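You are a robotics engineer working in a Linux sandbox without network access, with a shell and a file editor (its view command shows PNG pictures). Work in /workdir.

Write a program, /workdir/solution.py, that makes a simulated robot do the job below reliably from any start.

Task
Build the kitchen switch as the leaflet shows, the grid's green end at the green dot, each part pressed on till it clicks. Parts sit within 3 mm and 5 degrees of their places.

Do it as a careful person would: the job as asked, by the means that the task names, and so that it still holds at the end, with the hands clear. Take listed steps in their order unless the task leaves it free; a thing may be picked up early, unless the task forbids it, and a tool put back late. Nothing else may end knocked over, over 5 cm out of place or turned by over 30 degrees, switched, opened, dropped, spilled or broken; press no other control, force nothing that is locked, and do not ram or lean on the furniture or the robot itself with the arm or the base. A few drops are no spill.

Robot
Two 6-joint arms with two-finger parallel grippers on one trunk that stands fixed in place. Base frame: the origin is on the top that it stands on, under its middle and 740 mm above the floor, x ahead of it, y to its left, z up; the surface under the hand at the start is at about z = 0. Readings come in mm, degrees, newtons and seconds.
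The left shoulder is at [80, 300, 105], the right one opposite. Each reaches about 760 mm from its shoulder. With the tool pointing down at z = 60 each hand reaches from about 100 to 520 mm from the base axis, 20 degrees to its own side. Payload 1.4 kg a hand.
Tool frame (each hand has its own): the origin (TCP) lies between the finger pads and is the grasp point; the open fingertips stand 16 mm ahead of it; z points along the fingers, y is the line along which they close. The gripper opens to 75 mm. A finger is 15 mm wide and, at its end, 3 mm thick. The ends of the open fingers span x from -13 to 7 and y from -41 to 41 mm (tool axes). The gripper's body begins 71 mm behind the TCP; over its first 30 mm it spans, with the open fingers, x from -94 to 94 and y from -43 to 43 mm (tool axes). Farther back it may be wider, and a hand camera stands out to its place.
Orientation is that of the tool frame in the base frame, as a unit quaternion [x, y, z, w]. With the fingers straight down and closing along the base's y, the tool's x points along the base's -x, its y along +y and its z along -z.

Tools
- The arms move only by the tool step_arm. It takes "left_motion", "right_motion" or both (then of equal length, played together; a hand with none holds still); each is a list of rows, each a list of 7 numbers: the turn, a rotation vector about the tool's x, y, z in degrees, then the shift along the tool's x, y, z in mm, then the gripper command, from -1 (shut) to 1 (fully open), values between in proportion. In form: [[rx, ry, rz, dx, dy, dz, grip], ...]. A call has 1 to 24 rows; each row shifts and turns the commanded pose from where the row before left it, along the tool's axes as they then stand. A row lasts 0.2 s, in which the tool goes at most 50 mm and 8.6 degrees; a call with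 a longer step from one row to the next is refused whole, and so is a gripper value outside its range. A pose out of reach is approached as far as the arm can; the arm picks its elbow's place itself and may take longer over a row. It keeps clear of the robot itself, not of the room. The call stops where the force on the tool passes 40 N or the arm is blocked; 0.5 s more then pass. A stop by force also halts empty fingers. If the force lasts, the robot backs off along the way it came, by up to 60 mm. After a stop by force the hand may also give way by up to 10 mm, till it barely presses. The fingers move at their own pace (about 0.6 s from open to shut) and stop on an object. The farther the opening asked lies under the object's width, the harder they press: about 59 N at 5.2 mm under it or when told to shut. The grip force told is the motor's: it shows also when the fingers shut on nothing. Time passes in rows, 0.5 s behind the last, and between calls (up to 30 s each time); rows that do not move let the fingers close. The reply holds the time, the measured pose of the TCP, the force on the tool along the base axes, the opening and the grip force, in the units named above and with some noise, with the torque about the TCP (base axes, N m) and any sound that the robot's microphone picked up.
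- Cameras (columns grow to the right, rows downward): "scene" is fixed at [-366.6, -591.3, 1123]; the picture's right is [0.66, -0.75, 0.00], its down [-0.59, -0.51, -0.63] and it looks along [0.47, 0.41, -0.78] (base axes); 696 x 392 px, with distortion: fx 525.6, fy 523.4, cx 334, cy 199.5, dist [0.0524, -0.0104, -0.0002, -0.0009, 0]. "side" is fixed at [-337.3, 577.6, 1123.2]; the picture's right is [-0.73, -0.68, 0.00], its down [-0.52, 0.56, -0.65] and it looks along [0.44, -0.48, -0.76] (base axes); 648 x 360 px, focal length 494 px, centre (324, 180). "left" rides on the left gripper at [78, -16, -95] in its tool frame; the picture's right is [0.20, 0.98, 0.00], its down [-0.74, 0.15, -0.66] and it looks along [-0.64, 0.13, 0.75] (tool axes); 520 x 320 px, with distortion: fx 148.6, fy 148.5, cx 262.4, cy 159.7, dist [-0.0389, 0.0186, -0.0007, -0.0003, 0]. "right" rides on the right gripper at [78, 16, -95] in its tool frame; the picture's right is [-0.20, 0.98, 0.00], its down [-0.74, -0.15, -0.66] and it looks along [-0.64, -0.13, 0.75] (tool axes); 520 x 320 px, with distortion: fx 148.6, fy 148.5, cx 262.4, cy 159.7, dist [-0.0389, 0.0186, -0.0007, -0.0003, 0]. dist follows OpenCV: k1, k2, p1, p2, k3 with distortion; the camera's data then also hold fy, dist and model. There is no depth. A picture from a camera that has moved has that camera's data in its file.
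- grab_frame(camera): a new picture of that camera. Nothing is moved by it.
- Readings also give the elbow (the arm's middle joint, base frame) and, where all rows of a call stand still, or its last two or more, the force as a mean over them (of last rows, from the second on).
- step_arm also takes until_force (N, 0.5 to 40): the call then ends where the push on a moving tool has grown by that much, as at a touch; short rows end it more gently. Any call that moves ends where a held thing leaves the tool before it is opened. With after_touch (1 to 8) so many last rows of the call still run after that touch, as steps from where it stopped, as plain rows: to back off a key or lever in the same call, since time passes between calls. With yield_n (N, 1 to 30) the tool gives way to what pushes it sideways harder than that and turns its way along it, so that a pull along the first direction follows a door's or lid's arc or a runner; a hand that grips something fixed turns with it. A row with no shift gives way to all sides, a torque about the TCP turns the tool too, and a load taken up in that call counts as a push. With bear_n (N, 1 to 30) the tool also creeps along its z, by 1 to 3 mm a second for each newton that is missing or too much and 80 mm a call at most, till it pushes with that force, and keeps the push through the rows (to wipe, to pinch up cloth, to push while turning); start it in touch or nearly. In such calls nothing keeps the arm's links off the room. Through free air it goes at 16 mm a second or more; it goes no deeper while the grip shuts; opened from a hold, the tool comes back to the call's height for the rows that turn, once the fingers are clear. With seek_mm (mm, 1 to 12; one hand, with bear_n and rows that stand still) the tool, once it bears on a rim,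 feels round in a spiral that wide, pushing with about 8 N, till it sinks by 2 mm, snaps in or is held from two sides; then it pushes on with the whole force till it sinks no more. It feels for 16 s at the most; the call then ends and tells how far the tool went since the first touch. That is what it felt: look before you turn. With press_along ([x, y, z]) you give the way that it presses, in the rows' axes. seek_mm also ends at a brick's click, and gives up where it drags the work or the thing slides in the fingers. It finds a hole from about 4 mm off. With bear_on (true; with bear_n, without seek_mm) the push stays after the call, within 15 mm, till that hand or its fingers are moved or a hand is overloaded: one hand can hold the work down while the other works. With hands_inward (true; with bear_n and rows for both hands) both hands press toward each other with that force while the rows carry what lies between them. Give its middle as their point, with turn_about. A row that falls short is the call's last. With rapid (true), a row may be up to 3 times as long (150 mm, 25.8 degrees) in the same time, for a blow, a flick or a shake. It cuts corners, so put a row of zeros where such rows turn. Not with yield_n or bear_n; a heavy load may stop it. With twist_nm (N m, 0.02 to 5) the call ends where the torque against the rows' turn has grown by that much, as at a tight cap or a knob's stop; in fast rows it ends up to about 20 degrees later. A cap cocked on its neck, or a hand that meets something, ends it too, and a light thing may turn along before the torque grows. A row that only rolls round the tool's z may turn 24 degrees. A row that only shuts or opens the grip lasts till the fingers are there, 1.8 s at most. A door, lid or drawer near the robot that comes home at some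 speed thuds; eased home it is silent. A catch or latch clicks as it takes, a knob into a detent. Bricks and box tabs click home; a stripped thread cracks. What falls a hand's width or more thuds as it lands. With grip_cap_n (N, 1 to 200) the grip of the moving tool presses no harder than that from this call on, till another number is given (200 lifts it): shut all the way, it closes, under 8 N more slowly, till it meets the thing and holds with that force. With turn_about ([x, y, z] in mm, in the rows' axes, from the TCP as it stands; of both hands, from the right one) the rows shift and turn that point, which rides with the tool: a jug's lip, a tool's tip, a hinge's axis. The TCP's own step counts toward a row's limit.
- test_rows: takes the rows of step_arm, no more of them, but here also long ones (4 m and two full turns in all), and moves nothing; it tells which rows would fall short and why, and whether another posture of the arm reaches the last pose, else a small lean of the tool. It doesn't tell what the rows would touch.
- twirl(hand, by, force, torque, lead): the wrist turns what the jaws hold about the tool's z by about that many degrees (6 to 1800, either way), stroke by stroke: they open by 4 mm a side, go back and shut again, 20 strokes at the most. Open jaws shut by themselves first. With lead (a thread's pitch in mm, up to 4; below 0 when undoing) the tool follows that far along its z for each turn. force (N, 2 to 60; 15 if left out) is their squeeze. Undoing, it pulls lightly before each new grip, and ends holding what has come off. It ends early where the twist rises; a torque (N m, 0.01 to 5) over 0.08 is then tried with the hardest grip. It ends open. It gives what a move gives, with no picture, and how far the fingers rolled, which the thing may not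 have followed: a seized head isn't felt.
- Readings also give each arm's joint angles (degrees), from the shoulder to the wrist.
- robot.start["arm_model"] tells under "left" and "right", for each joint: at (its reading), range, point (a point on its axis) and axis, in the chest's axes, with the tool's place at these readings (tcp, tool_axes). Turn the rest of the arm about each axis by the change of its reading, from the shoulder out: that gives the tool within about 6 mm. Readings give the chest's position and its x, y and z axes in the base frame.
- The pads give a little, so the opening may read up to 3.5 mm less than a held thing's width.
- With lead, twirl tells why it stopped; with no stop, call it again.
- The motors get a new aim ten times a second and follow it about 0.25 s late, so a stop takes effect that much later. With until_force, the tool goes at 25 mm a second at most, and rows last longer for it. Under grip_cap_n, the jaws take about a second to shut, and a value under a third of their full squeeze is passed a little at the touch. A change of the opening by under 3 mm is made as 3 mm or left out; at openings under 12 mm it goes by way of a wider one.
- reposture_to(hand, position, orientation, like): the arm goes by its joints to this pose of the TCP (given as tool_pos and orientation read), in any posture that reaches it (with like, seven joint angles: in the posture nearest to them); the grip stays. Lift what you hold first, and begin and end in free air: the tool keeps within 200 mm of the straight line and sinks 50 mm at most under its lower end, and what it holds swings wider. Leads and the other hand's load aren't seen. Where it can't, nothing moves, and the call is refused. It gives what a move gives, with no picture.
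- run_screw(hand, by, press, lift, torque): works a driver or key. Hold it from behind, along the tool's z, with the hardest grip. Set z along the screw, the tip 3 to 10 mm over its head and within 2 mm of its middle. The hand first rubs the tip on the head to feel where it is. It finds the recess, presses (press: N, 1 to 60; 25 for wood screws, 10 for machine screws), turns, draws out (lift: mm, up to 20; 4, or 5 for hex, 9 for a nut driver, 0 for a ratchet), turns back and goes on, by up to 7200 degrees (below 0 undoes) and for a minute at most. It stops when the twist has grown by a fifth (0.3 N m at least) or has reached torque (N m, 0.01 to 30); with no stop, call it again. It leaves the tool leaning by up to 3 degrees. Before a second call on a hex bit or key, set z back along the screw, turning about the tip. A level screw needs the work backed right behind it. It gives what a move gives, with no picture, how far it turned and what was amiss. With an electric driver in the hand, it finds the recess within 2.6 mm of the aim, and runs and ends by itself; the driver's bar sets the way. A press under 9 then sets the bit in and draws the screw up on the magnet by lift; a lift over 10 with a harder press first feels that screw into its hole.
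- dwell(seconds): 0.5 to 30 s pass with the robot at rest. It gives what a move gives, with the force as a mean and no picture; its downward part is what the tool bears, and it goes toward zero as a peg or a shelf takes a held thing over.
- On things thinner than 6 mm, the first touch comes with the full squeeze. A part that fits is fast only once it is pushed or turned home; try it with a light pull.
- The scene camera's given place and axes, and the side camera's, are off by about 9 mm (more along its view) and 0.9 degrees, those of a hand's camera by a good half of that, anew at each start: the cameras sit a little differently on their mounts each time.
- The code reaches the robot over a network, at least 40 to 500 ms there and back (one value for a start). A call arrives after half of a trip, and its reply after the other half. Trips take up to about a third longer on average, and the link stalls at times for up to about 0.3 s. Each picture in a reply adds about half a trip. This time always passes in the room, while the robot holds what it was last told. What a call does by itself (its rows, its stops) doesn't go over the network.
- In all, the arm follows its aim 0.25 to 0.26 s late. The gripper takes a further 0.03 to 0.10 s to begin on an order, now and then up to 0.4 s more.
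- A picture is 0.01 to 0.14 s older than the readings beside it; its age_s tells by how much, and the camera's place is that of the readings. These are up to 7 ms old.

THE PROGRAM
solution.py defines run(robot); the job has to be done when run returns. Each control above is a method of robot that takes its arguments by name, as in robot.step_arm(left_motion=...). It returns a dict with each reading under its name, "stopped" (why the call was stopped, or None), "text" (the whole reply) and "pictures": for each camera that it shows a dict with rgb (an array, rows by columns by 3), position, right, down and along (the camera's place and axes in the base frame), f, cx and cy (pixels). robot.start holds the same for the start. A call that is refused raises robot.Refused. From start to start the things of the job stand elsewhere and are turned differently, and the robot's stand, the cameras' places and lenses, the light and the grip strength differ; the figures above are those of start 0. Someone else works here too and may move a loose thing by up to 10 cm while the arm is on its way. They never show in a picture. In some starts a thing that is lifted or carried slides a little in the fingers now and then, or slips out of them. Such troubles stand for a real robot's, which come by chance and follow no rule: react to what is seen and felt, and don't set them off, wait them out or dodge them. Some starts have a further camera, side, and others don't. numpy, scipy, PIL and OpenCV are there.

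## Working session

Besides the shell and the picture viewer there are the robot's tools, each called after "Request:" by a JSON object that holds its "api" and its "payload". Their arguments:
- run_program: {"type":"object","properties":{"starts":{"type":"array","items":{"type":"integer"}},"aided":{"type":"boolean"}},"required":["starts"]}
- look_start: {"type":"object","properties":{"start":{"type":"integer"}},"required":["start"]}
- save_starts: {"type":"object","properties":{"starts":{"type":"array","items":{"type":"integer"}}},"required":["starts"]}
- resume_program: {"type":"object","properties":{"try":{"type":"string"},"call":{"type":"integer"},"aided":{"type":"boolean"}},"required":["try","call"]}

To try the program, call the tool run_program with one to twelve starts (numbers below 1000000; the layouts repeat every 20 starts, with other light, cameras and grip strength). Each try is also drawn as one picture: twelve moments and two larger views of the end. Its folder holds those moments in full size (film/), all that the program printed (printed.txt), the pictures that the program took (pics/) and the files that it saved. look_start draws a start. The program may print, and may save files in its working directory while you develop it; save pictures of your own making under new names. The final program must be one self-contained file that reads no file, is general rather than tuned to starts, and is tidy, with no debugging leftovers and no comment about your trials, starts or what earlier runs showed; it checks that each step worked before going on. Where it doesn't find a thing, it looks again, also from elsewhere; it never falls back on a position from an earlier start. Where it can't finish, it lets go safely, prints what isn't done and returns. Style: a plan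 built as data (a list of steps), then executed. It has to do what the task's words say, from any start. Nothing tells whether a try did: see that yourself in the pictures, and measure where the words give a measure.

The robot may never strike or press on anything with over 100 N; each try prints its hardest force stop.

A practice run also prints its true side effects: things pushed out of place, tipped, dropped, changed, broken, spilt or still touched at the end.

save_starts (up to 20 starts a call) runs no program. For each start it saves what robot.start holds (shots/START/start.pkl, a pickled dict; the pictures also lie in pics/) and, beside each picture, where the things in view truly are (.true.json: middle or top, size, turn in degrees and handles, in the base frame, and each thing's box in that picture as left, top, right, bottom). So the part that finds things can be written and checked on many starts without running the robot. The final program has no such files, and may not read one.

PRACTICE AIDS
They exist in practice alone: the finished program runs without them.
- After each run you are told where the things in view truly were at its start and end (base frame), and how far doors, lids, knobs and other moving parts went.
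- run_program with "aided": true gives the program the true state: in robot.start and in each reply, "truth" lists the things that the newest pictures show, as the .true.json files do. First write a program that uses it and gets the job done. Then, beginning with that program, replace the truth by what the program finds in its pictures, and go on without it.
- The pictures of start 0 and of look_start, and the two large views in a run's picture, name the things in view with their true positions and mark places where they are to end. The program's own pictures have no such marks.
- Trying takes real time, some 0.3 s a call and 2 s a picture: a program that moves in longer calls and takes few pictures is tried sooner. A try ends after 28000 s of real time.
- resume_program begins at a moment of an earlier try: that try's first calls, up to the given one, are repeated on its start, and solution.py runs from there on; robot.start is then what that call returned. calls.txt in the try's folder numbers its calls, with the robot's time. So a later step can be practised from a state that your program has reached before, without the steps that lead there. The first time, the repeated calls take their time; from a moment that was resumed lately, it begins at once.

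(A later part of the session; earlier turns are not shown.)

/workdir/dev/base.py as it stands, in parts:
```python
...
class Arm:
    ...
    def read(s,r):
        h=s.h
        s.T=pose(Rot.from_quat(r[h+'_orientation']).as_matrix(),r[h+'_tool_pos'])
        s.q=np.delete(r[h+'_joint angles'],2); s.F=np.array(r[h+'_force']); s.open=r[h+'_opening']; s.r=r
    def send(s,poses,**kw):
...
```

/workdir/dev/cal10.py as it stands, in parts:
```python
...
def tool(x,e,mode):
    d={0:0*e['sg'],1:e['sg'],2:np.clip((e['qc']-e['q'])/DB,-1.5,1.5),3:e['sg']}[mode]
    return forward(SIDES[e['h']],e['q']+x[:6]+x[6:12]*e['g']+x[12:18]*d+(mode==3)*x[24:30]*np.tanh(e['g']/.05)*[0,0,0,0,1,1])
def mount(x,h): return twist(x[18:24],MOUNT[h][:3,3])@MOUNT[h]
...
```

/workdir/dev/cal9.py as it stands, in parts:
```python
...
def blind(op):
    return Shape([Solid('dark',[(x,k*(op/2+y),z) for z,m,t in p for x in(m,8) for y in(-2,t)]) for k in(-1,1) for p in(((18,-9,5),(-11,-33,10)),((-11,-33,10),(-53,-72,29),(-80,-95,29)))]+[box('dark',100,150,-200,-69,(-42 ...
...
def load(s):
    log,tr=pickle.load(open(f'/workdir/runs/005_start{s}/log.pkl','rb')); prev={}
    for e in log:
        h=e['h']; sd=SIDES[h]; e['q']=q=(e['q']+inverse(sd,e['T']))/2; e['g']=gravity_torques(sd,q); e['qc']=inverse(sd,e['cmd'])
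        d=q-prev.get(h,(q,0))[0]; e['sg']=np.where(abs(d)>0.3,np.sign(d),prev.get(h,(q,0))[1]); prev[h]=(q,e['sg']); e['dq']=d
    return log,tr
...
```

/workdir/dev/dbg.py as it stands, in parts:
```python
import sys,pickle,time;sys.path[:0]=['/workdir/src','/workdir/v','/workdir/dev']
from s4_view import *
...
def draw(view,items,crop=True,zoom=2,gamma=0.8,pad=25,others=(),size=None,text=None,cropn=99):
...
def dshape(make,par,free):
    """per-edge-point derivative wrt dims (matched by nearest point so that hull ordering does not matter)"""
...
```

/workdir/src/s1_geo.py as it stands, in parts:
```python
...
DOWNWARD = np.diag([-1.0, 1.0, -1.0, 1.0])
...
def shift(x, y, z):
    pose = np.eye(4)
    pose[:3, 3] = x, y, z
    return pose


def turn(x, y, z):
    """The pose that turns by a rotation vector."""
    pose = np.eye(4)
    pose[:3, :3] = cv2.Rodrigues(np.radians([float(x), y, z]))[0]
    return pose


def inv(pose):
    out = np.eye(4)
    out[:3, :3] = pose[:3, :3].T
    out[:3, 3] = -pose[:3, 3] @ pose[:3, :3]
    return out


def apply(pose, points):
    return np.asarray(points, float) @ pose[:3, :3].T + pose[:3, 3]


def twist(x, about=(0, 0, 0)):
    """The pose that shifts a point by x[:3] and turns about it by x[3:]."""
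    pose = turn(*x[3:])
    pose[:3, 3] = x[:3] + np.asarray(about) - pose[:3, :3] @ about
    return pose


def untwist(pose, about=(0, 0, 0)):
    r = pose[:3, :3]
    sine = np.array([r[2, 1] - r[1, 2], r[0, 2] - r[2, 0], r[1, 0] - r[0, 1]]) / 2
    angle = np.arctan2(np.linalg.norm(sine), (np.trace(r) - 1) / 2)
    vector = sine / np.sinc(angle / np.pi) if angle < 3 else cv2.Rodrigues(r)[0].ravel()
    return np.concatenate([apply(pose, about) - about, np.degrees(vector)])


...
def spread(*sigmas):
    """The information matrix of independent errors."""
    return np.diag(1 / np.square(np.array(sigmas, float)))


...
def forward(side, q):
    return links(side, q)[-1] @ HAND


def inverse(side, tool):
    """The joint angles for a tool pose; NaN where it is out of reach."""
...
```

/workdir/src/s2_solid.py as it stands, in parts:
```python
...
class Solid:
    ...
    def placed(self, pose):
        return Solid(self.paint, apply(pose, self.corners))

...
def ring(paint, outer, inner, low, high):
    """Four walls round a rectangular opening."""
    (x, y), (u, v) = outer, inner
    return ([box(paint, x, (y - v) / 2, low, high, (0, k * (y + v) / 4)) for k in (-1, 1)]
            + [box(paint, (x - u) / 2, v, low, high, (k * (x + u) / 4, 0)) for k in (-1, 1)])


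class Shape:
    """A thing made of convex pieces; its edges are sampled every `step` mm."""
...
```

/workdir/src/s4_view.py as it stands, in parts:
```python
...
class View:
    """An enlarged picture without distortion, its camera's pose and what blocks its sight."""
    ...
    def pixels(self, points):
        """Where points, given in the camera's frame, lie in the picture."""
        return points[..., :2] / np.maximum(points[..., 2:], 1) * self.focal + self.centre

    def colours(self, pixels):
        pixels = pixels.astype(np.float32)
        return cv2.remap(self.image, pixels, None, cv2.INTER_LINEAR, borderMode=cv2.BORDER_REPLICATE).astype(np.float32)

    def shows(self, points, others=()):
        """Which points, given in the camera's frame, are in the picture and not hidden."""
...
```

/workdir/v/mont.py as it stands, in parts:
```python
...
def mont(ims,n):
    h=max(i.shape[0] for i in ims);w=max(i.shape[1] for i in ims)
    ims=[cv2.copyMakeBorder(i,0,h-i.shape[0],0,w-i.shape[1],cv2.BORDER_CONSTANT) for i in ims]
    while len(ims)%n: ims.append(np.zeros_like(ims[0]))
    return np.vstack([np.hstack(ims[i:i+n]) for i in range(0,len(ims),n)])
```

```bash
cd /workdir; cat > v/b1.py <<'E'
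import sys;sys.path.insert(0,'dev')
from cal10 import *
X=pickle.load(open('dev/cal10.pkl','rb')); ims=[]
for h,nm,z in (('right','switch module board',25),('left','switch frame board',17)):
  for s in (0,8,12,17):
    log,tr=load(s); b=tr[nm]; TB=shift(*b['centre'][:2],0)@turn(0,0,b['yaw']); x=X[s,h,3]; print(b)
    E=[e for e in log if e['h']==h and e['tag'] not in('cal','open')]
    V=[View(e['p'],tool(x,e,3)@mount(x,h),[(blind(75),fp[s,h])]) for e in E]
    a,c=np.meshgrid(np.arange(-120,120,.5),np.arange(130,-130,-.5)); P=np.stack([a,c,a*0+z],-1); acc=[]
    for v in V:
        C=apply(inv(v.pose)@TB,P); ok=cv2.resize(v.shows(C[::4,::4].reshape(-1,3)).reshape(130,120).astype(np.uint8),(480,520))>0
        im=v.colours(v.pixels(C)); im[~ok]=np.nan; acc.append(im)
    im=np.nan_to_num(np.nanmedian(acc,0)); im=(255*(im/220).clip(0,1)**.8).astype(np.uint8)[...,::-1].copy()
    for a in range(-100,101,20):
        for c in range(-100,101,20): cv2.drawMarker(im,((a+120)*2,(130-c)*2),(0,0,255) if a or c else (0,255,0),0,5)
    ims.append(im)
cv2.imwrite('v/a.png',mont(ims,4))
E
python3 v/b1.py 2>/dev/null
```

```text
{'name': 'switch module board', 'centre': [330.0, -280.0, 13.0], 'size': [200.0, 220.0, 25.0], 'yaw': -90.0, 'tilt': 0, 'foot_top_z': [0.0, 25.0]}
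{'name': 'switch module board', 'centre': [329.0, -273.0, 13.0], 'size': [200.0, 220.0, 25.0], 'yaw': -94.0, 'tilt': 0, 'foot_top_z': [0.0, 25.0]}
{'name': 'switch module board', 'centre': [330.0, -180.0, 13.0], 'size': [200.0, 220.0, 25.0], 'yaw': -90.0, 'tilt': 0, 'foot_top_z': [0.0, 25.0]}
{'name': 'switch module board', 'centre': [313.0, -272.0, 13.0], 'size': [200.0, 220.0, 25.0], 'yaw': -88.0, 'tilt': 0, 'foot_top_z': [0.0, 25.0]}
{'name': 'switch frame board', 'centre': [340.0, 233.0, 9.0], 'size': [200.0, 220.0, 17.0], 'yaw': -87.0, 'tilt': 0, 'foot_top_z': [0.0, 17.0]}
{'name': 'switch frame board', 'centre': [330.0, 226.0, 9.0], 'size': [200.0, 220.0, 17.0], 'yaw': -97.0, 'tilt': 0, 'foot_top_z': [0.0, 17.0]}
{'name': 'switch frame board', 'centre': [320.0, 331.0, 9.0], 'size': [200.0, 220.0, 17.0], 'yaw': -92.0, 'tilt': 0, 'foot_top_z': [0.0, 17.0]}
{'name': 'switch frame board', 'centre': [311.0, 223.0, 9.0], 'size': [200.0, 220.0, 17.0], 'yaw': -89.0, 'tilt': 0, 'foot_top_z': [0.0, 17.0]}
```

View /workdir/v/a.png

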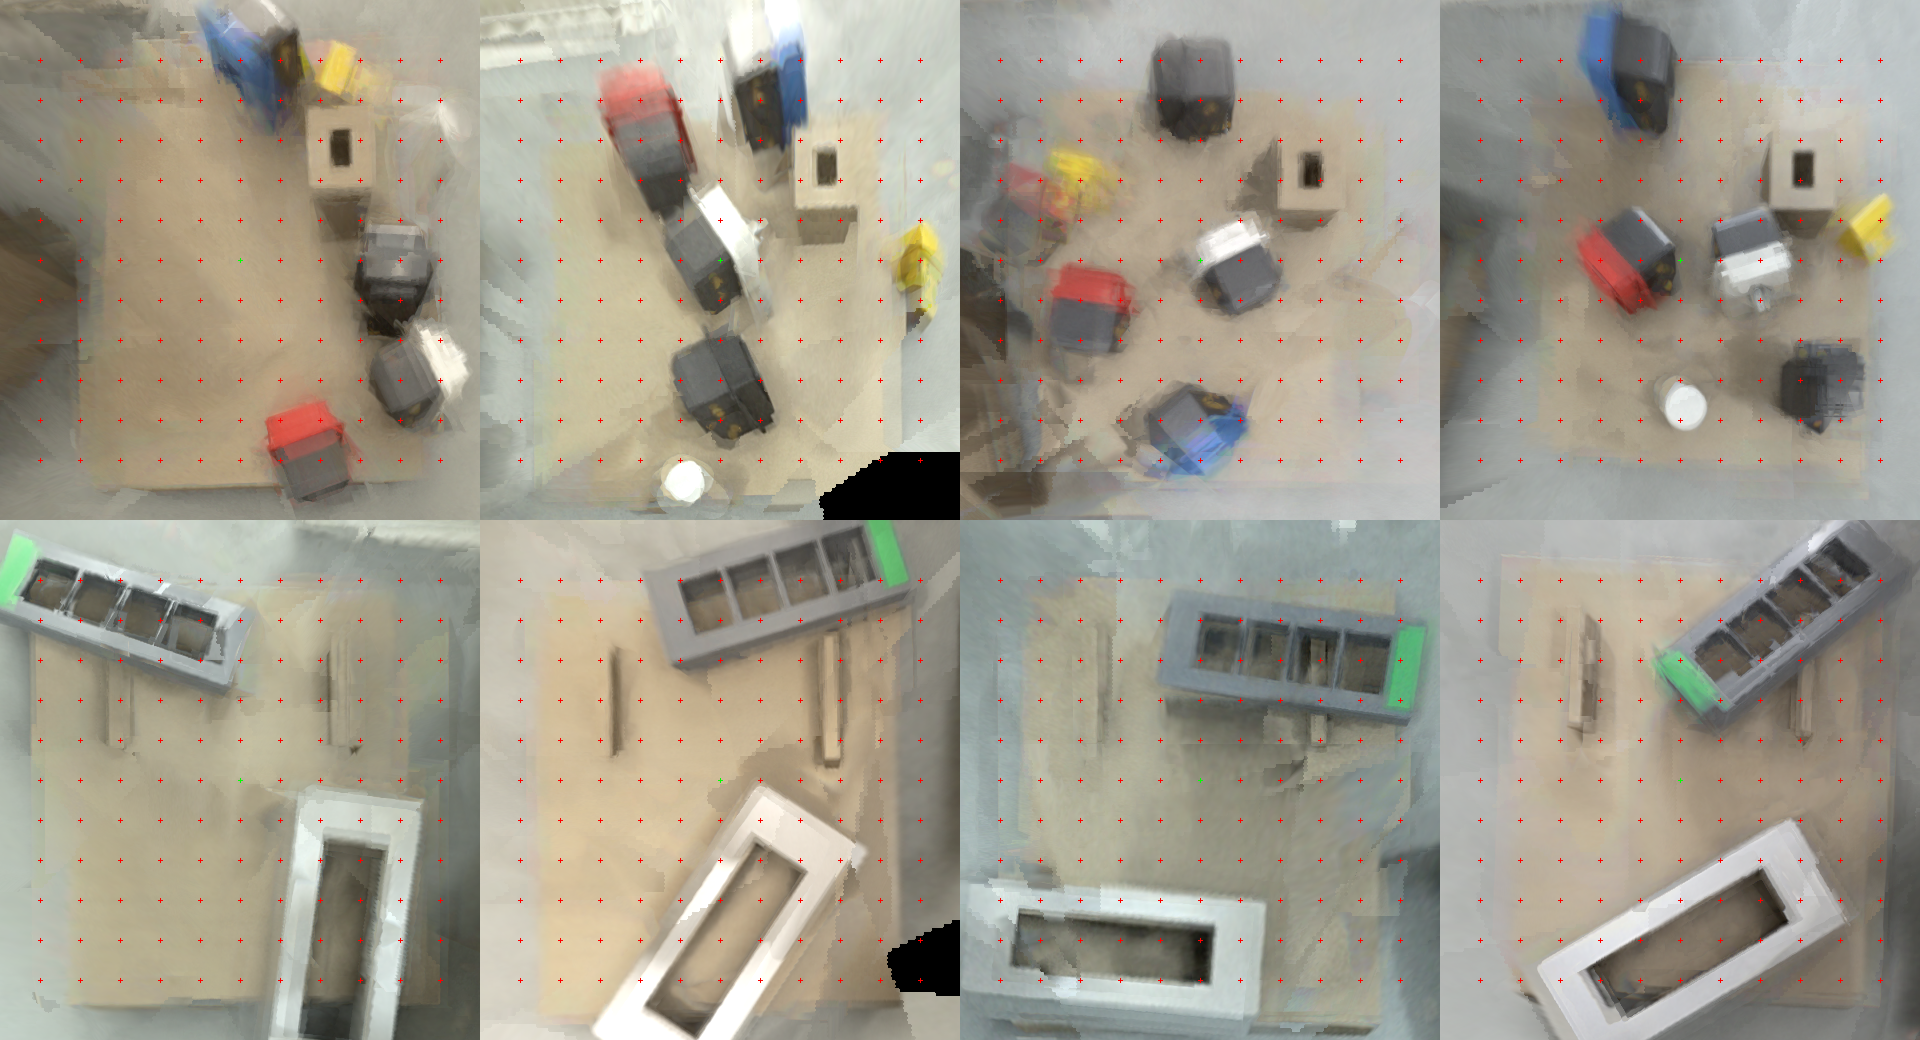

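```bash
cd /workdir; cat > dev/brd.py <<'E'
from cal10 import *
def mboard(t=9,hx=55,hy=48,w=31,l=40,u=10,v=19,top=25,X=200,Y=220):
    return Shape([box('wood',X,Y,0,t)]+[p.placed(shift(hx,hy,0)) for p in ring('wood',(w,l),(u,v),t,top)],3)
def fboard(t=9,rx=55,ry=42,w=8,l=60,top=17,X=200,Y=220):
    return Shape([box('wood',X,Y,0,t)]+[box('wood',w,l,t,top,(k*rx,ry)) for k in(-1,1)],3)
def fitdims(make,par,obs,free=None,iters=5,reaches=(4,3),sig=2,trust=spread(3,3,3,2,2,2)):
    """obs: [views,pose,others]"""
    par=dict(par); free=free or list(par)
    for it in range(iters):
        B,K_=dshape(make,par,free); S=np.eye(len(free))/sig**2; b=np.zeros(len(free)); sc=[]
        for o in obs:
            f=Fit(B,o[1],o[0],trust,reaches,o[2] if len(o)>2 else ()); o[1]=f.pose; sc.append(f.score)
            n=len(free); A=np.zeros((6+n,6+n)); g=np.zeros(6+n)
            for m in f.matches:
                if not len(m.place): continue
                J=np.hstack([m.slopes,K_(m)]); w=m.trust; Hh=J.T@(J*w[:,None]); gg=J.T@(w*m.misses); Hi=np.linalg.inv(Hh[:6,:6]+VIEW_SLACK)
                A+=Hh-Hh[:,:6]@Hi@Hh[:6]; g+=gg-Hh[:,:6]@Hi@gg[:6]
            Hi=np.linalg.inv(A[:6,:6]+np.eye(6)*1e-2); S+=A[6:,6:]-A[6:,:6]@Hi@A[:6,6:]; b+=g[6:]-A[6:,:6]@Hi@g[:6]
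        for k,dx in zip(free,np.linalg.solve(S,b)): par[k]+=dx
    print('%.3f'%np.mean(sc),' '.join(f'{k}={par[k]:.2f}({s:.2f})' for k,s in zip(free,np.sqrt(np.diag(np.linalg.inv(S))))))
    return par
if __name__=='__main__':
  X=pickle.load(open('dev/cal10.pkl','rb')); out={}; ims=[]; rng=np.random.default_rng(0)
  for h,nm,make,par in (('right','switch module board',mboard,dict(t=9,hx=55,hy=48,w=31,l=40,u=10,v=19,top=25)),('left','switch frame board',fboard,dict(t=9,rx=55,ry=42,w=8,l=60,top=17))):
    obs=[];keys=[]; B=make(**par)
    for s in (0,8,12,17):
      log,tr=load(s); b=tr[nm]; TB=shift(*b['centre'][:2],0)@turn(0,0,b['yaw']); x=X[s,h,3]
      for i,e in enumerate(log):
        if e['h']!=h or e['tag'] in('cal','open'): continue
        v=View(e['p'],tool(x,e,3)@mount(x,h),[(blind(75),fp[s,h])])
        f=max((Fit(B,TB@twist(rng.normal(size=6)*[5,5,4,.7,.7,1]*(k>0)),[v],spread(8,8,8,1.5,1.5,2),WIDE,centre=TB) for k in range(8)),key=lambda f:f.score)
        if f.score>.35 and f.matches[0].share>.5: obs.append([[v],f.pose]); keys.append((s,i))
    par=fitdims(make,par,obs,reaches=(6,4,3),iters=8); B=make(**par); sc=[]
    for k,o in zip(keys,obs):
        f=Fit(B,o[1],o[0],spread(3,3,3,1,1,1),FINE); out[k]=(inv(o[0][0].pose)@f.pose,f.matches[0].information,f.score,B.middle); sc.append(f.score)
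    print(len(sc),np.sort(sc)); ims+=[draw(o[0][0],[(B,o[1])],size=600,pad=8) for o in obs[3::len(obs)//3][:3]]
  pickle.dump(out,open('dev/brd.pkl','wb')); cv2.imwrite('v/a.png',mont(ims,3))
E
time python3 dev/brd.py
```

```text
0.487 t=7.71(0.04) hx=55.24(0.04) hy=50.15(0.06) w=32.20(0.04) l=40.21(0.05) u=10.63(0.05) v=18.43(0.07) top=24.02(0.05)
33 [0.32 0.39 0.39 0.4  0.4  0.4  0.41 0.41 0.42 0.43 0.43 0.44 0.45 0.45 0.48 0.49 0.49 0.49 0.5  0.52 0.52 0.52 0.53 0.53 0.53 0.53 0.57 0.59 0.59 0.61 0.62
 0.62 0.63]
0.424 t=7.97(0.05) rx=55.44(0.03) ry=42.61(0.08) w=8.09(0.03) l=60.24(0.11) top=14.79(0.07)
21 [0.36 0.36 0.37 0.38 0.38 0.38 0.39 0.4  0.42 0.42 0.43 0.43 0.44 0.44 0.46 0.46 0.47 0.48 0.5  0.51 0.53]
real	0m18.536s
user	0m19.182s
sys	0m0.261s
```

View /workdir/v/a.png

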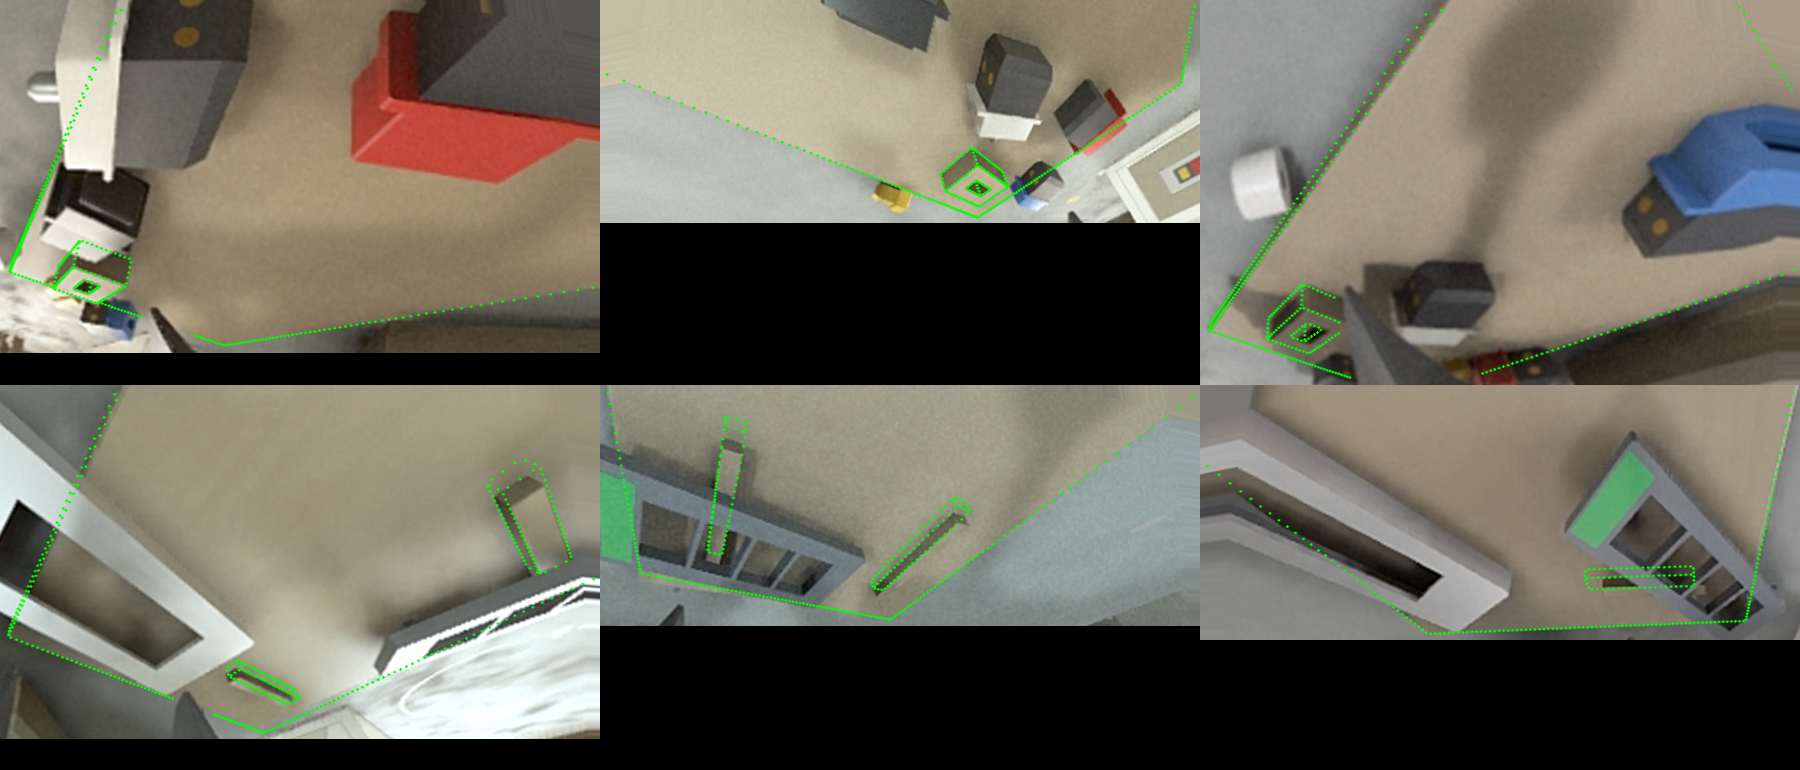

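```bash
cd /workdir
cat > solution.py <<'E'
import sys,pickle;sys.path[:0]=['/workdir/src']
from s1_geo import *
from scipy.spatial.transform import Rotation as Rot
np.set_printoptions(precision=2,suppress=True,linewidth=170)
def run(robot):
    log=[]
    for h,sd in (('right',-1),('left',1)):
        T=shift(330,sd*230,130)@DOWNWARD; q0=inverse(sd,T)
        r=robot.reposture_to(hand=h,position=list(T[:3,3]),orientation=list(Rot.from_matrix(T[:3,:3]).as_quat()),like=list(np.insert(q0,2,0)))
        print(r['text'][:900])
        st=dict(q=q0.copy())
        def rec(r,tag):
            P=shift(*r[h+'_tool_pos']); P[:3,:3]=Rot.from_quat(r[h+'_orientation']).as_matrix()
            q=(np.delete(r[h+'_joint angles'],2)+inverse(sd,P))/2
            log.append((h,tag,r['t'],st['q'].copy(),q,r[h+'_force']))
        def go(qs,tag):
            rows=[]
            for q in qs:
                x=untwist(inv(forward(sd,st['q']))@forward(sd,q)); rows.append([*map(float,x[3:]),*map(float,x[:3]),1.]); st['q']=q
            rec(robot.step_arm(**{h+'_motion':rows}),tag)
        rec(r,'repo')
        d=np.array([1,1,1,-1,1,1.])
        go([st['q']+d*k for k in (1,2,3,4)],'+4')
        for i in range(3): rec(robot.dwell(seconds=0.5),'dwell')
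        rec(robot.dwell(seconds=5),'dwell5')
        for i in range(4): go([st['q']+d*.2],'+.2')
        for i in range(12): go([st['q']-d*.25],'-.25')
        go([st['q']-d*k for k in (1,2,3,3.5,3.7)],'-3.7')
        rec(robot.dwell(seconds=1),'dwell')
        go([st['q']+d*np.array([.3,1,1,.8,.75,.6])],'centre')
        rec(robot.dwell(seconds=5),'dwell5')
        go([st['q']+d*k for k in (3,6,9,12)],'+12fast')
        rec(robot.dwell(seconds=1),'dwell')
    pickle.dump(log,open('log.pkl','wb'))
E
```

```text
(no output)
```

Request:
{"api": "run_program", "payload": {"starts": [0,8], "aided": true}}

```text
start 0: the program ran to its end; ended at 82 s after 56 calls; force stops 0; side effects: grid cover is still touched; grid block is still touched; picture: runs/007_start0/film.png
truly, at the start (base frame, mm): switch mounting block middle [295.0, -37.0, 23.0], turned -43.0 degrees; switch grid middle [424.0, 296.0, 17.0], turned -108.0 degrees; dimmer module middle [266.0, -375.0, 21.0], turned 112.0 degrees; black switch module middle [319.0, -360.0, 20.0], turned -7.0 degrees; red switch module middle [227.0, -316.0, 20.0], turned -164.0 degrees; fuse module middle [436.0, -293.0, 20.0], turned -44.0 degrees; switch cover plate middle [263.0, 181.0, 16.0], turned -4.0 degrees; fuse carrier middle [418.0, -340.0, 16.0], turned -111.0 degrees; dimmer knob middle [397.0, -390.0, 12.0], turned -150.0 degrees; switch module board middle [330.0, -280.0, 13.0], turned -90.0 degrees; switch frame board middle [340.0, 233.0, 9.0], turned -87.0 degrees; switch leaflet middle [583.0, -17.0, 133.0], turned -91.0 degrees
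truly, at the end (base frame, mm): switch mounting block middle [295.0, -37.0, 23.0], turned -43.0 degrees; switch grid middle [424.0, 296.0, 17.0], turned -107.0 degrees; dimmer module middle [266.0, -375.0, 21.0], turned 112.0 degrees; black switch module middle [319.0, -360.0, 20.0], turned -7.0 degrees; red switch module middle [227.0, -316.0, 20.0], turned -164.0 degrees; fuse module middle [436.0, -293.0, 20.0], turned -44.0 degrees; switch cover plate middle [263.0, 181.0, 16.0], turned -4.0 degrees; fuse carrier middle [418.0, -340.0, 16.0], turned -111.0 degrees; dimmer knob middle [397.0, -390.0, 12.0], turned -150.0 degrees; switch frame board middle [340.0, 233.0, 9.0], turned -87.0 degrees; switch module board middle [330.0, -280.0, 13.0], turned -90.0 degrees; switch leaflet middle [583.0, -17.0, 133.0], turned -91.0 degrees
t: 1.1
left_tool_pos: [397.5, 292.8, 113.3]
left_orientation: [-0.003, 1.0, -0.007, -0.005]
left_force: [0.3, -0.3, 0.3]
left_wrist_torque: [-0.02, -0.01, 0.03]
left_opening: 75.1
left_finger_force: 0.1
left_joint angles: [0.7, 25.1, 0.0, 76.6, 78.9, 89.2, 1.1]
left_elbow: [192.0, 298.2, 344.0]
right_tool_pos: [329.0, -229.3, 134.1]
right_orientation: [-0.017, 1.0, 0.006, -0.008]
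right_force: [2.1, 0.0, 1.9]
right_wrist_torque: [0.04, 0.01, 0.0]
right_opening: 75.1
right_finger_force: 0.1
right_joint angles: [12.6, 11.4, 0.0, 90.1, 79.2, 89.2, 10.5]
right_elbow: [130.1, -284.0, 363.9]
chest position: [-0.0, -0.0, 104.9]
chest axes: [[1.0, 0.0, 0.0], [0.0, 1.0, 0.0], [0.0, 0.0, 1.0]]
t: 41.9
left_tool_pos: [333.1, 228.6, 134.0]
left_orientation: [0.016, 1.0, -0.007, 0.004]
left_force: [0.9, -1.0, 2.2]
left_wrist_torque: [0.0, -0.09, 0.01]
left_opening: 75.1
left_finger_force: 0.1
left_joint angles: [12.5, 11.0, 0.0, 90.3, 78.0, 89.3, 10.8]
left_elbow: [129.1, 285.2, 363.9]
right_tool_pos: [312.6, -215.6, 46.1]
right_orientation: [-0.009, 0.99, -0.128, -0.05]
right_force: [0.9, -2.8, 5.2]
right_wrist_torque: [0.23, -0.03, -0.05]
right_opening: 74.8
right_finger_force: 0.0
right_joint angles: [22.1, 20.3, 0.0, 101.6, 69.1, 101.5, 22.2]
right_elbow: [163.0, -258.0, 352.9]
chest position: [-0.0, -0.0, 104.9]
chest axes: [[1.0, 0.0, 0.0001], [0.0, 1.0, 0.0], [-0.0001, 0.0, 1.0]]

start 8: the program ran to its end; ended at 79 s after 56 calls; force stops 0; side effects: grid cover is still touched; picture: runs/007_start8/film.png
truly, at the start (base frame, mm): switch mounting block middle [299.0, -16.0, 23.0], turned 171.0 degrees; switch grid middle [430.0, 181.0, 16.0], turned 100.0 degrees; dimmer module middle [339.0, -276.0, 21.0], turned 117.0 degrees; black switch module middle [271.0, -269.0, 20.0], turned 106.0 degrees; red switch module middle [397.0, -245.0, 20.0], turned -172.0 degrees; fuse module middle [429.0, -305.0, 20.0], turned 98.0 degrees; switch cover plate middle [258.0, 230.0, 16.0], turned -41.0 degrees; fuse carrier middle [335.0, -384.0, 11.0], turned -109.0 degrees; dimmer knob middle [222.0, -247.0, 17.0], turned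 -112.0 degrees; switch module board middle [329.0, -273.0, 13.0], turned -94.0 degrees; switch frame board middle [330.0, 226.0, 9.0], turned -97.0 degrees; switch leaflet middle [598.0, -40.0, 133.0], turned -88.0 degrees
truly, at the end (base frame, mm): switch mounting block middle [299.0, -16.0, 23.0], turned 171.0 degrees; switch grid middle [430.0, 181.0, 16.0], turned 100.0 degrees; dimmer module middle [339.0, -276.0, 21.0], turned 117.0 degrees; black switch module middle [271.0, -269.0, 20.0], turned 106.0 degrees; red switch module middle [397.0, -245.0, 20.0], turned -172.0 degrees; fuse module middle [429.0, -305.0, 20.0], turned 98.0 degrees; switch cover plate middle [257.0, 230.0, 16.0], turned -41.0 degrees; fuse carrier middle [335.0, -384.0, 11.0], turned -109.0 degrees; dimmer knob middle [222.0, -247.0, 17.0], turned -112.0 degrees; switch frame board middle [330.0, 226.0, 9.0], turned -97.0 degrees; switch module board middle [329.0, -273.0, 13.0], turned -94.0 degrees; switch leaflet middle [598.0, -40.0, 133.0], turned -88.0 degrees
t: 1.0
left_tool_pos: [398.9, 293.5, 111.9]
left_orientation: [-0.003, 1.0, -0.006, -0.003]
left_force: [0.1, 0.5, -0.2]
left_wrist_torque: [0.0, 0.02, 0.01]
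left_opening: 75.0
left_finger_force: 0.1
left_joint angles: [0.7, 25.2, 0.0, 76.7, 78.4, 89.3, 1.0]
left_elbow: [192.0, 298.1, 343.9]
right_tool_pos: [329.0, -230.4, 133.9]
right_orientation: [-0.016, 1.0, 0.004, -0.008]
right_force: [0.8, -0.6, 1.6]
right_wrist_torque: [0.02, -0.06, 0.02]
right_opening: 75.0
right_finger_force: 0.1
right_joint angles: [12.5, 11.4, 0.0, 90.1, 79.2, 89.3, 10.5]
right_elbow: [131.0, -284.2, 364.1]
chest position: [-0.0, -0.1, 105.1]
chest axes: [[1.0, 0.0, 0.0], [0.0, 1.0, 0.0], [0.0, 0.0, 1.0]]
t: 40.4
left_tool_pos: [332.6, 229.0, 133.1]
left_orientation: [0.017, 1.0, -0.005, 0.0]
left_force: [2.2, -0.5, 2.2]
left_wrist_torque: [0.0, -0.09, -0.04]
left_opening: 75.0
left_finger_force: 0.0
left_joint angles: [12.6, 11.4, 0.0, 90.2, 78.3, 89.4, 10.7]
left_elbow: [129.9, 283.9, 364.1]
right_tool_pos: [311.4, -208.6, 37.8]
right_orientation: [-0.01, 0.992, -0.116, -0.051]
right_force: [-0.2, 0.2, 1.1]
right_wrist_torque: [0.02, 0.03, 0.05]
right_opening: 75.0
right_finger_force: 0.2
right_joint angles: [22.7, 20.8, 0.0, 102.6, 67.1, 100.1, 22.5]
right_elbow: [165.0, -256.1, 352.0]
chest position: [-0.0, -0.1, 105.1]
chest axes: [[1.0, 0.0, 0.0], [0.0, 1.0, 0.0], [0.0, 0.0, 1.0]]
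```

```bash
cd /workdir; python3 - <<'E'
import pickle,numpy as np
np.set_printoptions(precision=2,suppress=True,linewidth=170,floatmode='fixed',sign=' ')
d=np.array([1,1,1,-1,1,1.])
for s,hh in ((0,'right'),(8,'left')):
  log=pickle.load(open(f'runs/007_start{s}/log.pkl','rb')); p=None
  for h,tag,t,qc,q,F in log:
    if h!=hh: continue
    if p is None: p=q
    print(f'{tag:8s}{t:6.1f}','lag',(qc-q)*d,'moved',(q-p)*d,np.round(F)); p=q
E
```

```text
repo       1.1 lag [-0.01 -0.60  1.49  1.62  0.83  2.02] moved [ 0.00  0.00  0.00 -0.00  0.00  0.00] [ 2.00  0.00  2.00]
+4         2.6 lag [ 0.38  1.10  0.80  1.09  1.16  0.77] moved [ 3.62  2.30  4.70  4.54  3.67  5.25] [ 1.00  1.00  1.00]
dwell      3.9 lag [ 0.31  1.07  0.81  0.73  0.96  0.54] moved [ 0.07  0.03 -0.01  0.36  0.20  0.23] [-1.00 -0.00  1.00]
dwell      5.1 lag [ 0.28  1.02  0.80  0.73  0.90  0.51] moved [ 0.03  0.06  0.01 -0.00  0.05  0.03] [ 1.00 -0.00  1.00]
dwell      6.3 lag [ 0.28  1.03  0.73  0.72  0.90  0.45] moved [ 0.00 -0.01  0.07  0.01 -0.00  0.05] [ 0.00 -1.00  1.00]
dwell5    12.1 lag [ 0.28  1.03  0.59  0.68  0.92  0.52] moved [-0.00  0.00  0.14  0.04 -0.01 -0.06] [ 0.00 -0.00  1.00]
+.2       13.0 lag [ 0.39  0.68  0.89  0.95  0.97  0.66] moved [ 0.09  0.55 -0.10 -0.07  0.15  0.05] [-1.00  0.00  0.00]
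+.2       14.0 lag [ 0.50  0.99  0.89  0.79  1.14  0.88] moved [ 0.09 -0.12  0.20  0.36  0.03 -0.02] [ 0.00 -1.00  1.00]
+.2       14.9 lag [ 0.60  0.98  0.92  0.81  1.21  0.71] moved [ 0.10  0.22  0.16  0.19  0.14  0.37] [ 0.00 -1.00  2.00]
+.2       15.9 lag [ 0.19  0.94  0.78  0.69  0.79  0.55] moved [ 0.61  0.24  0.35  0.32  0.61  0.36] [ 0.00 -1.00  1.00]
-.25      16.9 lag [ 0.03  0.64  0.58  0.46  0.44  0.34] moved [-0.08  0.05 -0.06 -0.02  0.11 -0.03] [ 0.00  0.00  0.00]
-.25      17.8 lag [-0.13  0.41  0.32  0.21  0.19  0.07] moved [-0.09 -0.01  0.02  0.00  0.00  0.02] [ 1.00  0.00  0.00]
-.25      18.8 lag [-0.30  0.15  0.08  0.07 -0.05 -0.15] moved [-0.08  0.00 -0.01 -0.11 -0.01 -0.03] [ 0.00  0.00  0.00]
-.25      19.7 lag [-0.52 -0.09 -0.17 -0.17 -0.25 -0.37] moved [-0.03 -0.01  0.00 -0.01 -0.05 -0.03] [-1.00  1.00  0.00]
-.25      20.7 lag [-0.20 -0.36 -0.40 -0.40 -0.39 -0.37] moved [-0.57  0.03 -0.03 -0.02 -0.11 -0.25] [ 0.00  1.00 -0.00]
-.25      21.6 lag [-0.44 -0.58 -0.61 -0.58 -0.64 -0.56] moved [-0.01 -0.03 -0.04 -0.06  0.00 -0.06] [-1.00  1.00 -2.00]
-.25      22.6 lag [-0.37 -0.83 -0.85 -0.74 -0.83 -0.70] moved [-0.32 -0.00 -0.01 -0.09 -0.06 -0.11] [-1.00  0.00 -0.00]
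-.25      23.5 lag [-0.32 -1.02 -1.09 -0.90 -0.81 -0.70] moved [-0.30 -0.06 -0.01 -0.09 -0.27 -0.25] [ 0.00 -0.00 -1.00]
-.25      24.5 lag [-0.49 -1.21 -1.02 -0.78 -0.96 -0.97] moved [-0.08 -0.06 -0.33 -0.37 -0.10  0.02] [-0.00  1.00 -1.00]
-.25      25.4 lag [-0.33 -1.49 -1.09 -0.81 -0.78 -0.43] moved [-0.42  0.03 -0.18 -0.23 -0.43 -0.79] [-0.00  0.00 -2.00]
-.25      26.4 lag [-0.48 -1.72 -1.08 -0.79 -0.88 -0.69] moved [-0.10 -0.02 -0.26 -0.27 -0.15  0.01] [ 0.00  1.00 -2.00]
-.25      27.3 lag [-0.25 -1.28 -1.30 -0.96 -0.83 -0.66] moved [-0.48 -0.68 -0.03 -0.08 -0.30 -0.28] [ 0.00  1.00 -1.00]
-3.7      29.1 lag [-0.41 -1.31 -1.38 -1.06 -0.84 -0.78] moved [-3.54 -3.67 -3.62 -3.61 -3.69 -3.58] [-1.00 -1.00 -1.00]
dwell     30.8 lag [-0.41 -1.29 -1.32 -1.02 -0.85 -0.73] moved [ 0.00 -0.03 -0.06 -0.03  0.01 -0.05] [-1.00  1.00 -1.00]
centre    31.8 lag [-0.14 -0.34 -0.34 -0.34 -0.17 -0.21] moved [ 0.03  0.05  0.02  0.12  0.07  0.08] [ 1.00  0.00  0.00]
dwell5    37.5 lag [-0.12 -0.29 -0.34 -0.34 -0.17 -0.25] moved [-0.02 -0.04 -0.01 -0.00  0.00  0.04] [-1.00  1.00 -0.00]
+12fast   39.0 lag [ 0.97  1.97  1.41  2.63  0.45  1.84] moved [ 10.91   9.74  10.26   9.03  11.39   9.91] [ 1.00 -2.00  6.00]
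dwell     40.8 lag [ 0.85  1.67  1.16  2.39 -0.65  1.07] moved [ 0.11  0.30  0.25  0.23  1.10  0.76] [ 0.00 -2.00  6.00]
repo      40.4 lag [-0.04 -0.59  1.40  0.70  0.58  1.89] moved [ 0.00  0.00  0.00 -0.00  0.00  0.00] [ 2.00 -0.00  2.00]
+4        42.0 lag [ 0.38  1.31  0.38  0.68  0.69  0.77] moved [ 3.58  2.10  5.03  4.03  3.89  5.12] [ 0.00  2.00  1.00]
dwell     43.2 lag [ 0.38  1.23  0.39  0.63  0.59  0.65] moved [ 0.01  0.08 -0.02  0.05  0.10  0.12] [-0.00  0.00  1.00]
dwell     44.3 lag [ 0.37  1.24  0.37  0.62  0.59  0.65] moved [ 0.00 -0.01  0.02  0.01 -0.00  0.00] [ 0.00  0.00  0.00]
dwell     45.5 lag [ 0.36  1.24  0.36  0.61  0.59  0.64] moved [ 0.01  0.00  0.01  0.01 -0.00  0.01] [-0.00 -0.00  0.00]
dwell5    51.2 lag [ 0.30  1.22  0.28  0.61  0.60  0.62] moved [ 0.07  0.02  0.08 -0.00 -0.02  0.02] [-1.00  1.00  0.00]
+.2       52.2 lag [ 0.36  0.93  0.47  0.79  0.49  0.42] moved [ 0.14  0.49  0.01  0.02  0.31  0.40] [-1.00  0.00  1.00]
+.2       53.1 lag [ 0.59  1.13  0.65  0.75  0.71  0.64] moved [-0.03 -0.00  0.02  0.24 -0.02 -0.02] [ 0.00  0.00  1.00]
+.2       54.0 lag [ 0.47  1.04  0.66  0.68  0.62  0.79] moved [ 0.32  0.29  0.19  0.27  0.29  0.05] [ 1.00  1.00  1.00]
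+.2       54.9 lag [ 0.65  1.23  0.53  0.56  0.71  0.91] moved [ 0.02  0.01  0.33  0.32  0.10  0.08] [ 0.00  1.00  2.00]
-.25      55.8 lag [ 0.34  0.99  0.24  0.29  0.46  0.66] moved [ 0.05 -0.01  0.03  0.02 -0.00  0.00] [-0.00 -0.00  1.00]
-.25      56.8 lag [ 0.16  0.72  0.03  0.16  0.23  0.42] moved [-0.06  0.02 -0.04 -0.12 -0.02 -0.01] [-2.00  0.00  0.00]
-.25      57.7 lag [-0.09  0.47 -0.21 -0.08  0.03  0.17] moved [ 0.00 -0.00 -0.01 -0.01 -0.05  0.00] [-1.00  1.00 -1.00]
-.25      58.5 lag [-0.11  0.27 -0.46 -0.35 -0.17 -0.11] moved [-0.24 -0.06  0.00  0.02 -0.05  0.03] [-0.00  1.00 -1.00]
-.25      59.4 lag [-0.28  0.03 -0.72 -0.55 -0.37 -0.29] moved [-0.07 -0.01  0.01 -0.05 -0.05 -0.07] [-2.00  1.00 -1.00]
-.25      60.3 lag [-0.47 -0.21 -0.89 -0.67 -0.60 -0.52] moved [-0.07 -0.00 -0.08 -0.14 -0.02 -0.01] [-2.00  1.00 -1.00]
-.25      61.1 lag [-0.58 -0.42 -1.15 -0.86 -0.75 -0.69] moved [-0.14 -0.04  0.01 -0.06 -0.10 -0.08] [-2.00  0.00 -1.00]
-.25      62.0 lag [-0.35 -0.68 -1.16 -0.98 -0.70 -0.72] moved [-0.48  0.00 -0.24 -0.13 -0.30 -0.22] [-2.00 -0.00 -2.00]
-.25      62.9 lag [-0.48 -0.86 -1.07 -0.94 -0.85 -0.79] moved [-0.13 -0.06 -0.34 -0.29 -0.10 -0.18] [-0.00 -1.00 -1.00]
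-.25      63.9 lag [-0.36 -1.14 -0.99 -0.76 -0.82 -0.84] moved [-0.36  0.03 -0.33 -0.43 -0.28 -0.21] [-0.00  0.00 -0.00]
-.25      64.7 lag [-0.48 -1.31 -1.10 -0.96 -0.82 -0.79] moved [-0.13 -0.07 -0.13 -0.05 -0.24 -0.30] [ 0.00 -0.00 -2.00]
-.25      65.7 lag [-0.37 -1.52 -1.00 -0.87 -0.71 -0.46] moved [-0.36 -0.04 -0.35 -0.34 -0.37 -0.58] [ 0.00  0.00 -2.00]
-3.7      67.4 lag [-0.46 -1.06 -1.05 -1.02 -0.79 -0.84] moved [-3.61 -4.16 -3.65 -3.55 -3.62 -3.32] [ 0.00 -1.00  0.00]
dwell     69.0 lag [-0.47 -1.05 -1.00 -0.96 -0.74 -0.74] moved [ 0.01 -0.01 -0.05 -0.06 -0.05 -0.10] [ 0.00 -1.00 -1.00]
centre    69.9 lag [-0.17 -0.09 -0.01 -0.26  0.01 -0.19] moved [-0.01  0.04  0.01  0.10 -0.00  0.04] [ 0.00  0.00  0.00]
dwell5    75.7 lag [-0.14 -0.09 -0.02 -0.26  0.01 -0.22] moved [-0.03 -0.01  0.01  0.00  0.00  0.03] [ 0.00 -1.00  0.00]
+12fast   77.2 lag [ 0.78  1.37  1.04  2.23  1.88  1.85] moved [ 11.08  10.54  10.94   9.51  10.13   9.93] [  1.00   0.00  10.00]
dwell     78.9 lag [ 0.67  1.43  0.98  2.19  1.71  1.36] moved [ 0.10 -0.06  0.06  0.04  0.17  0.49] [ 2.00  0.00  9.00]
```

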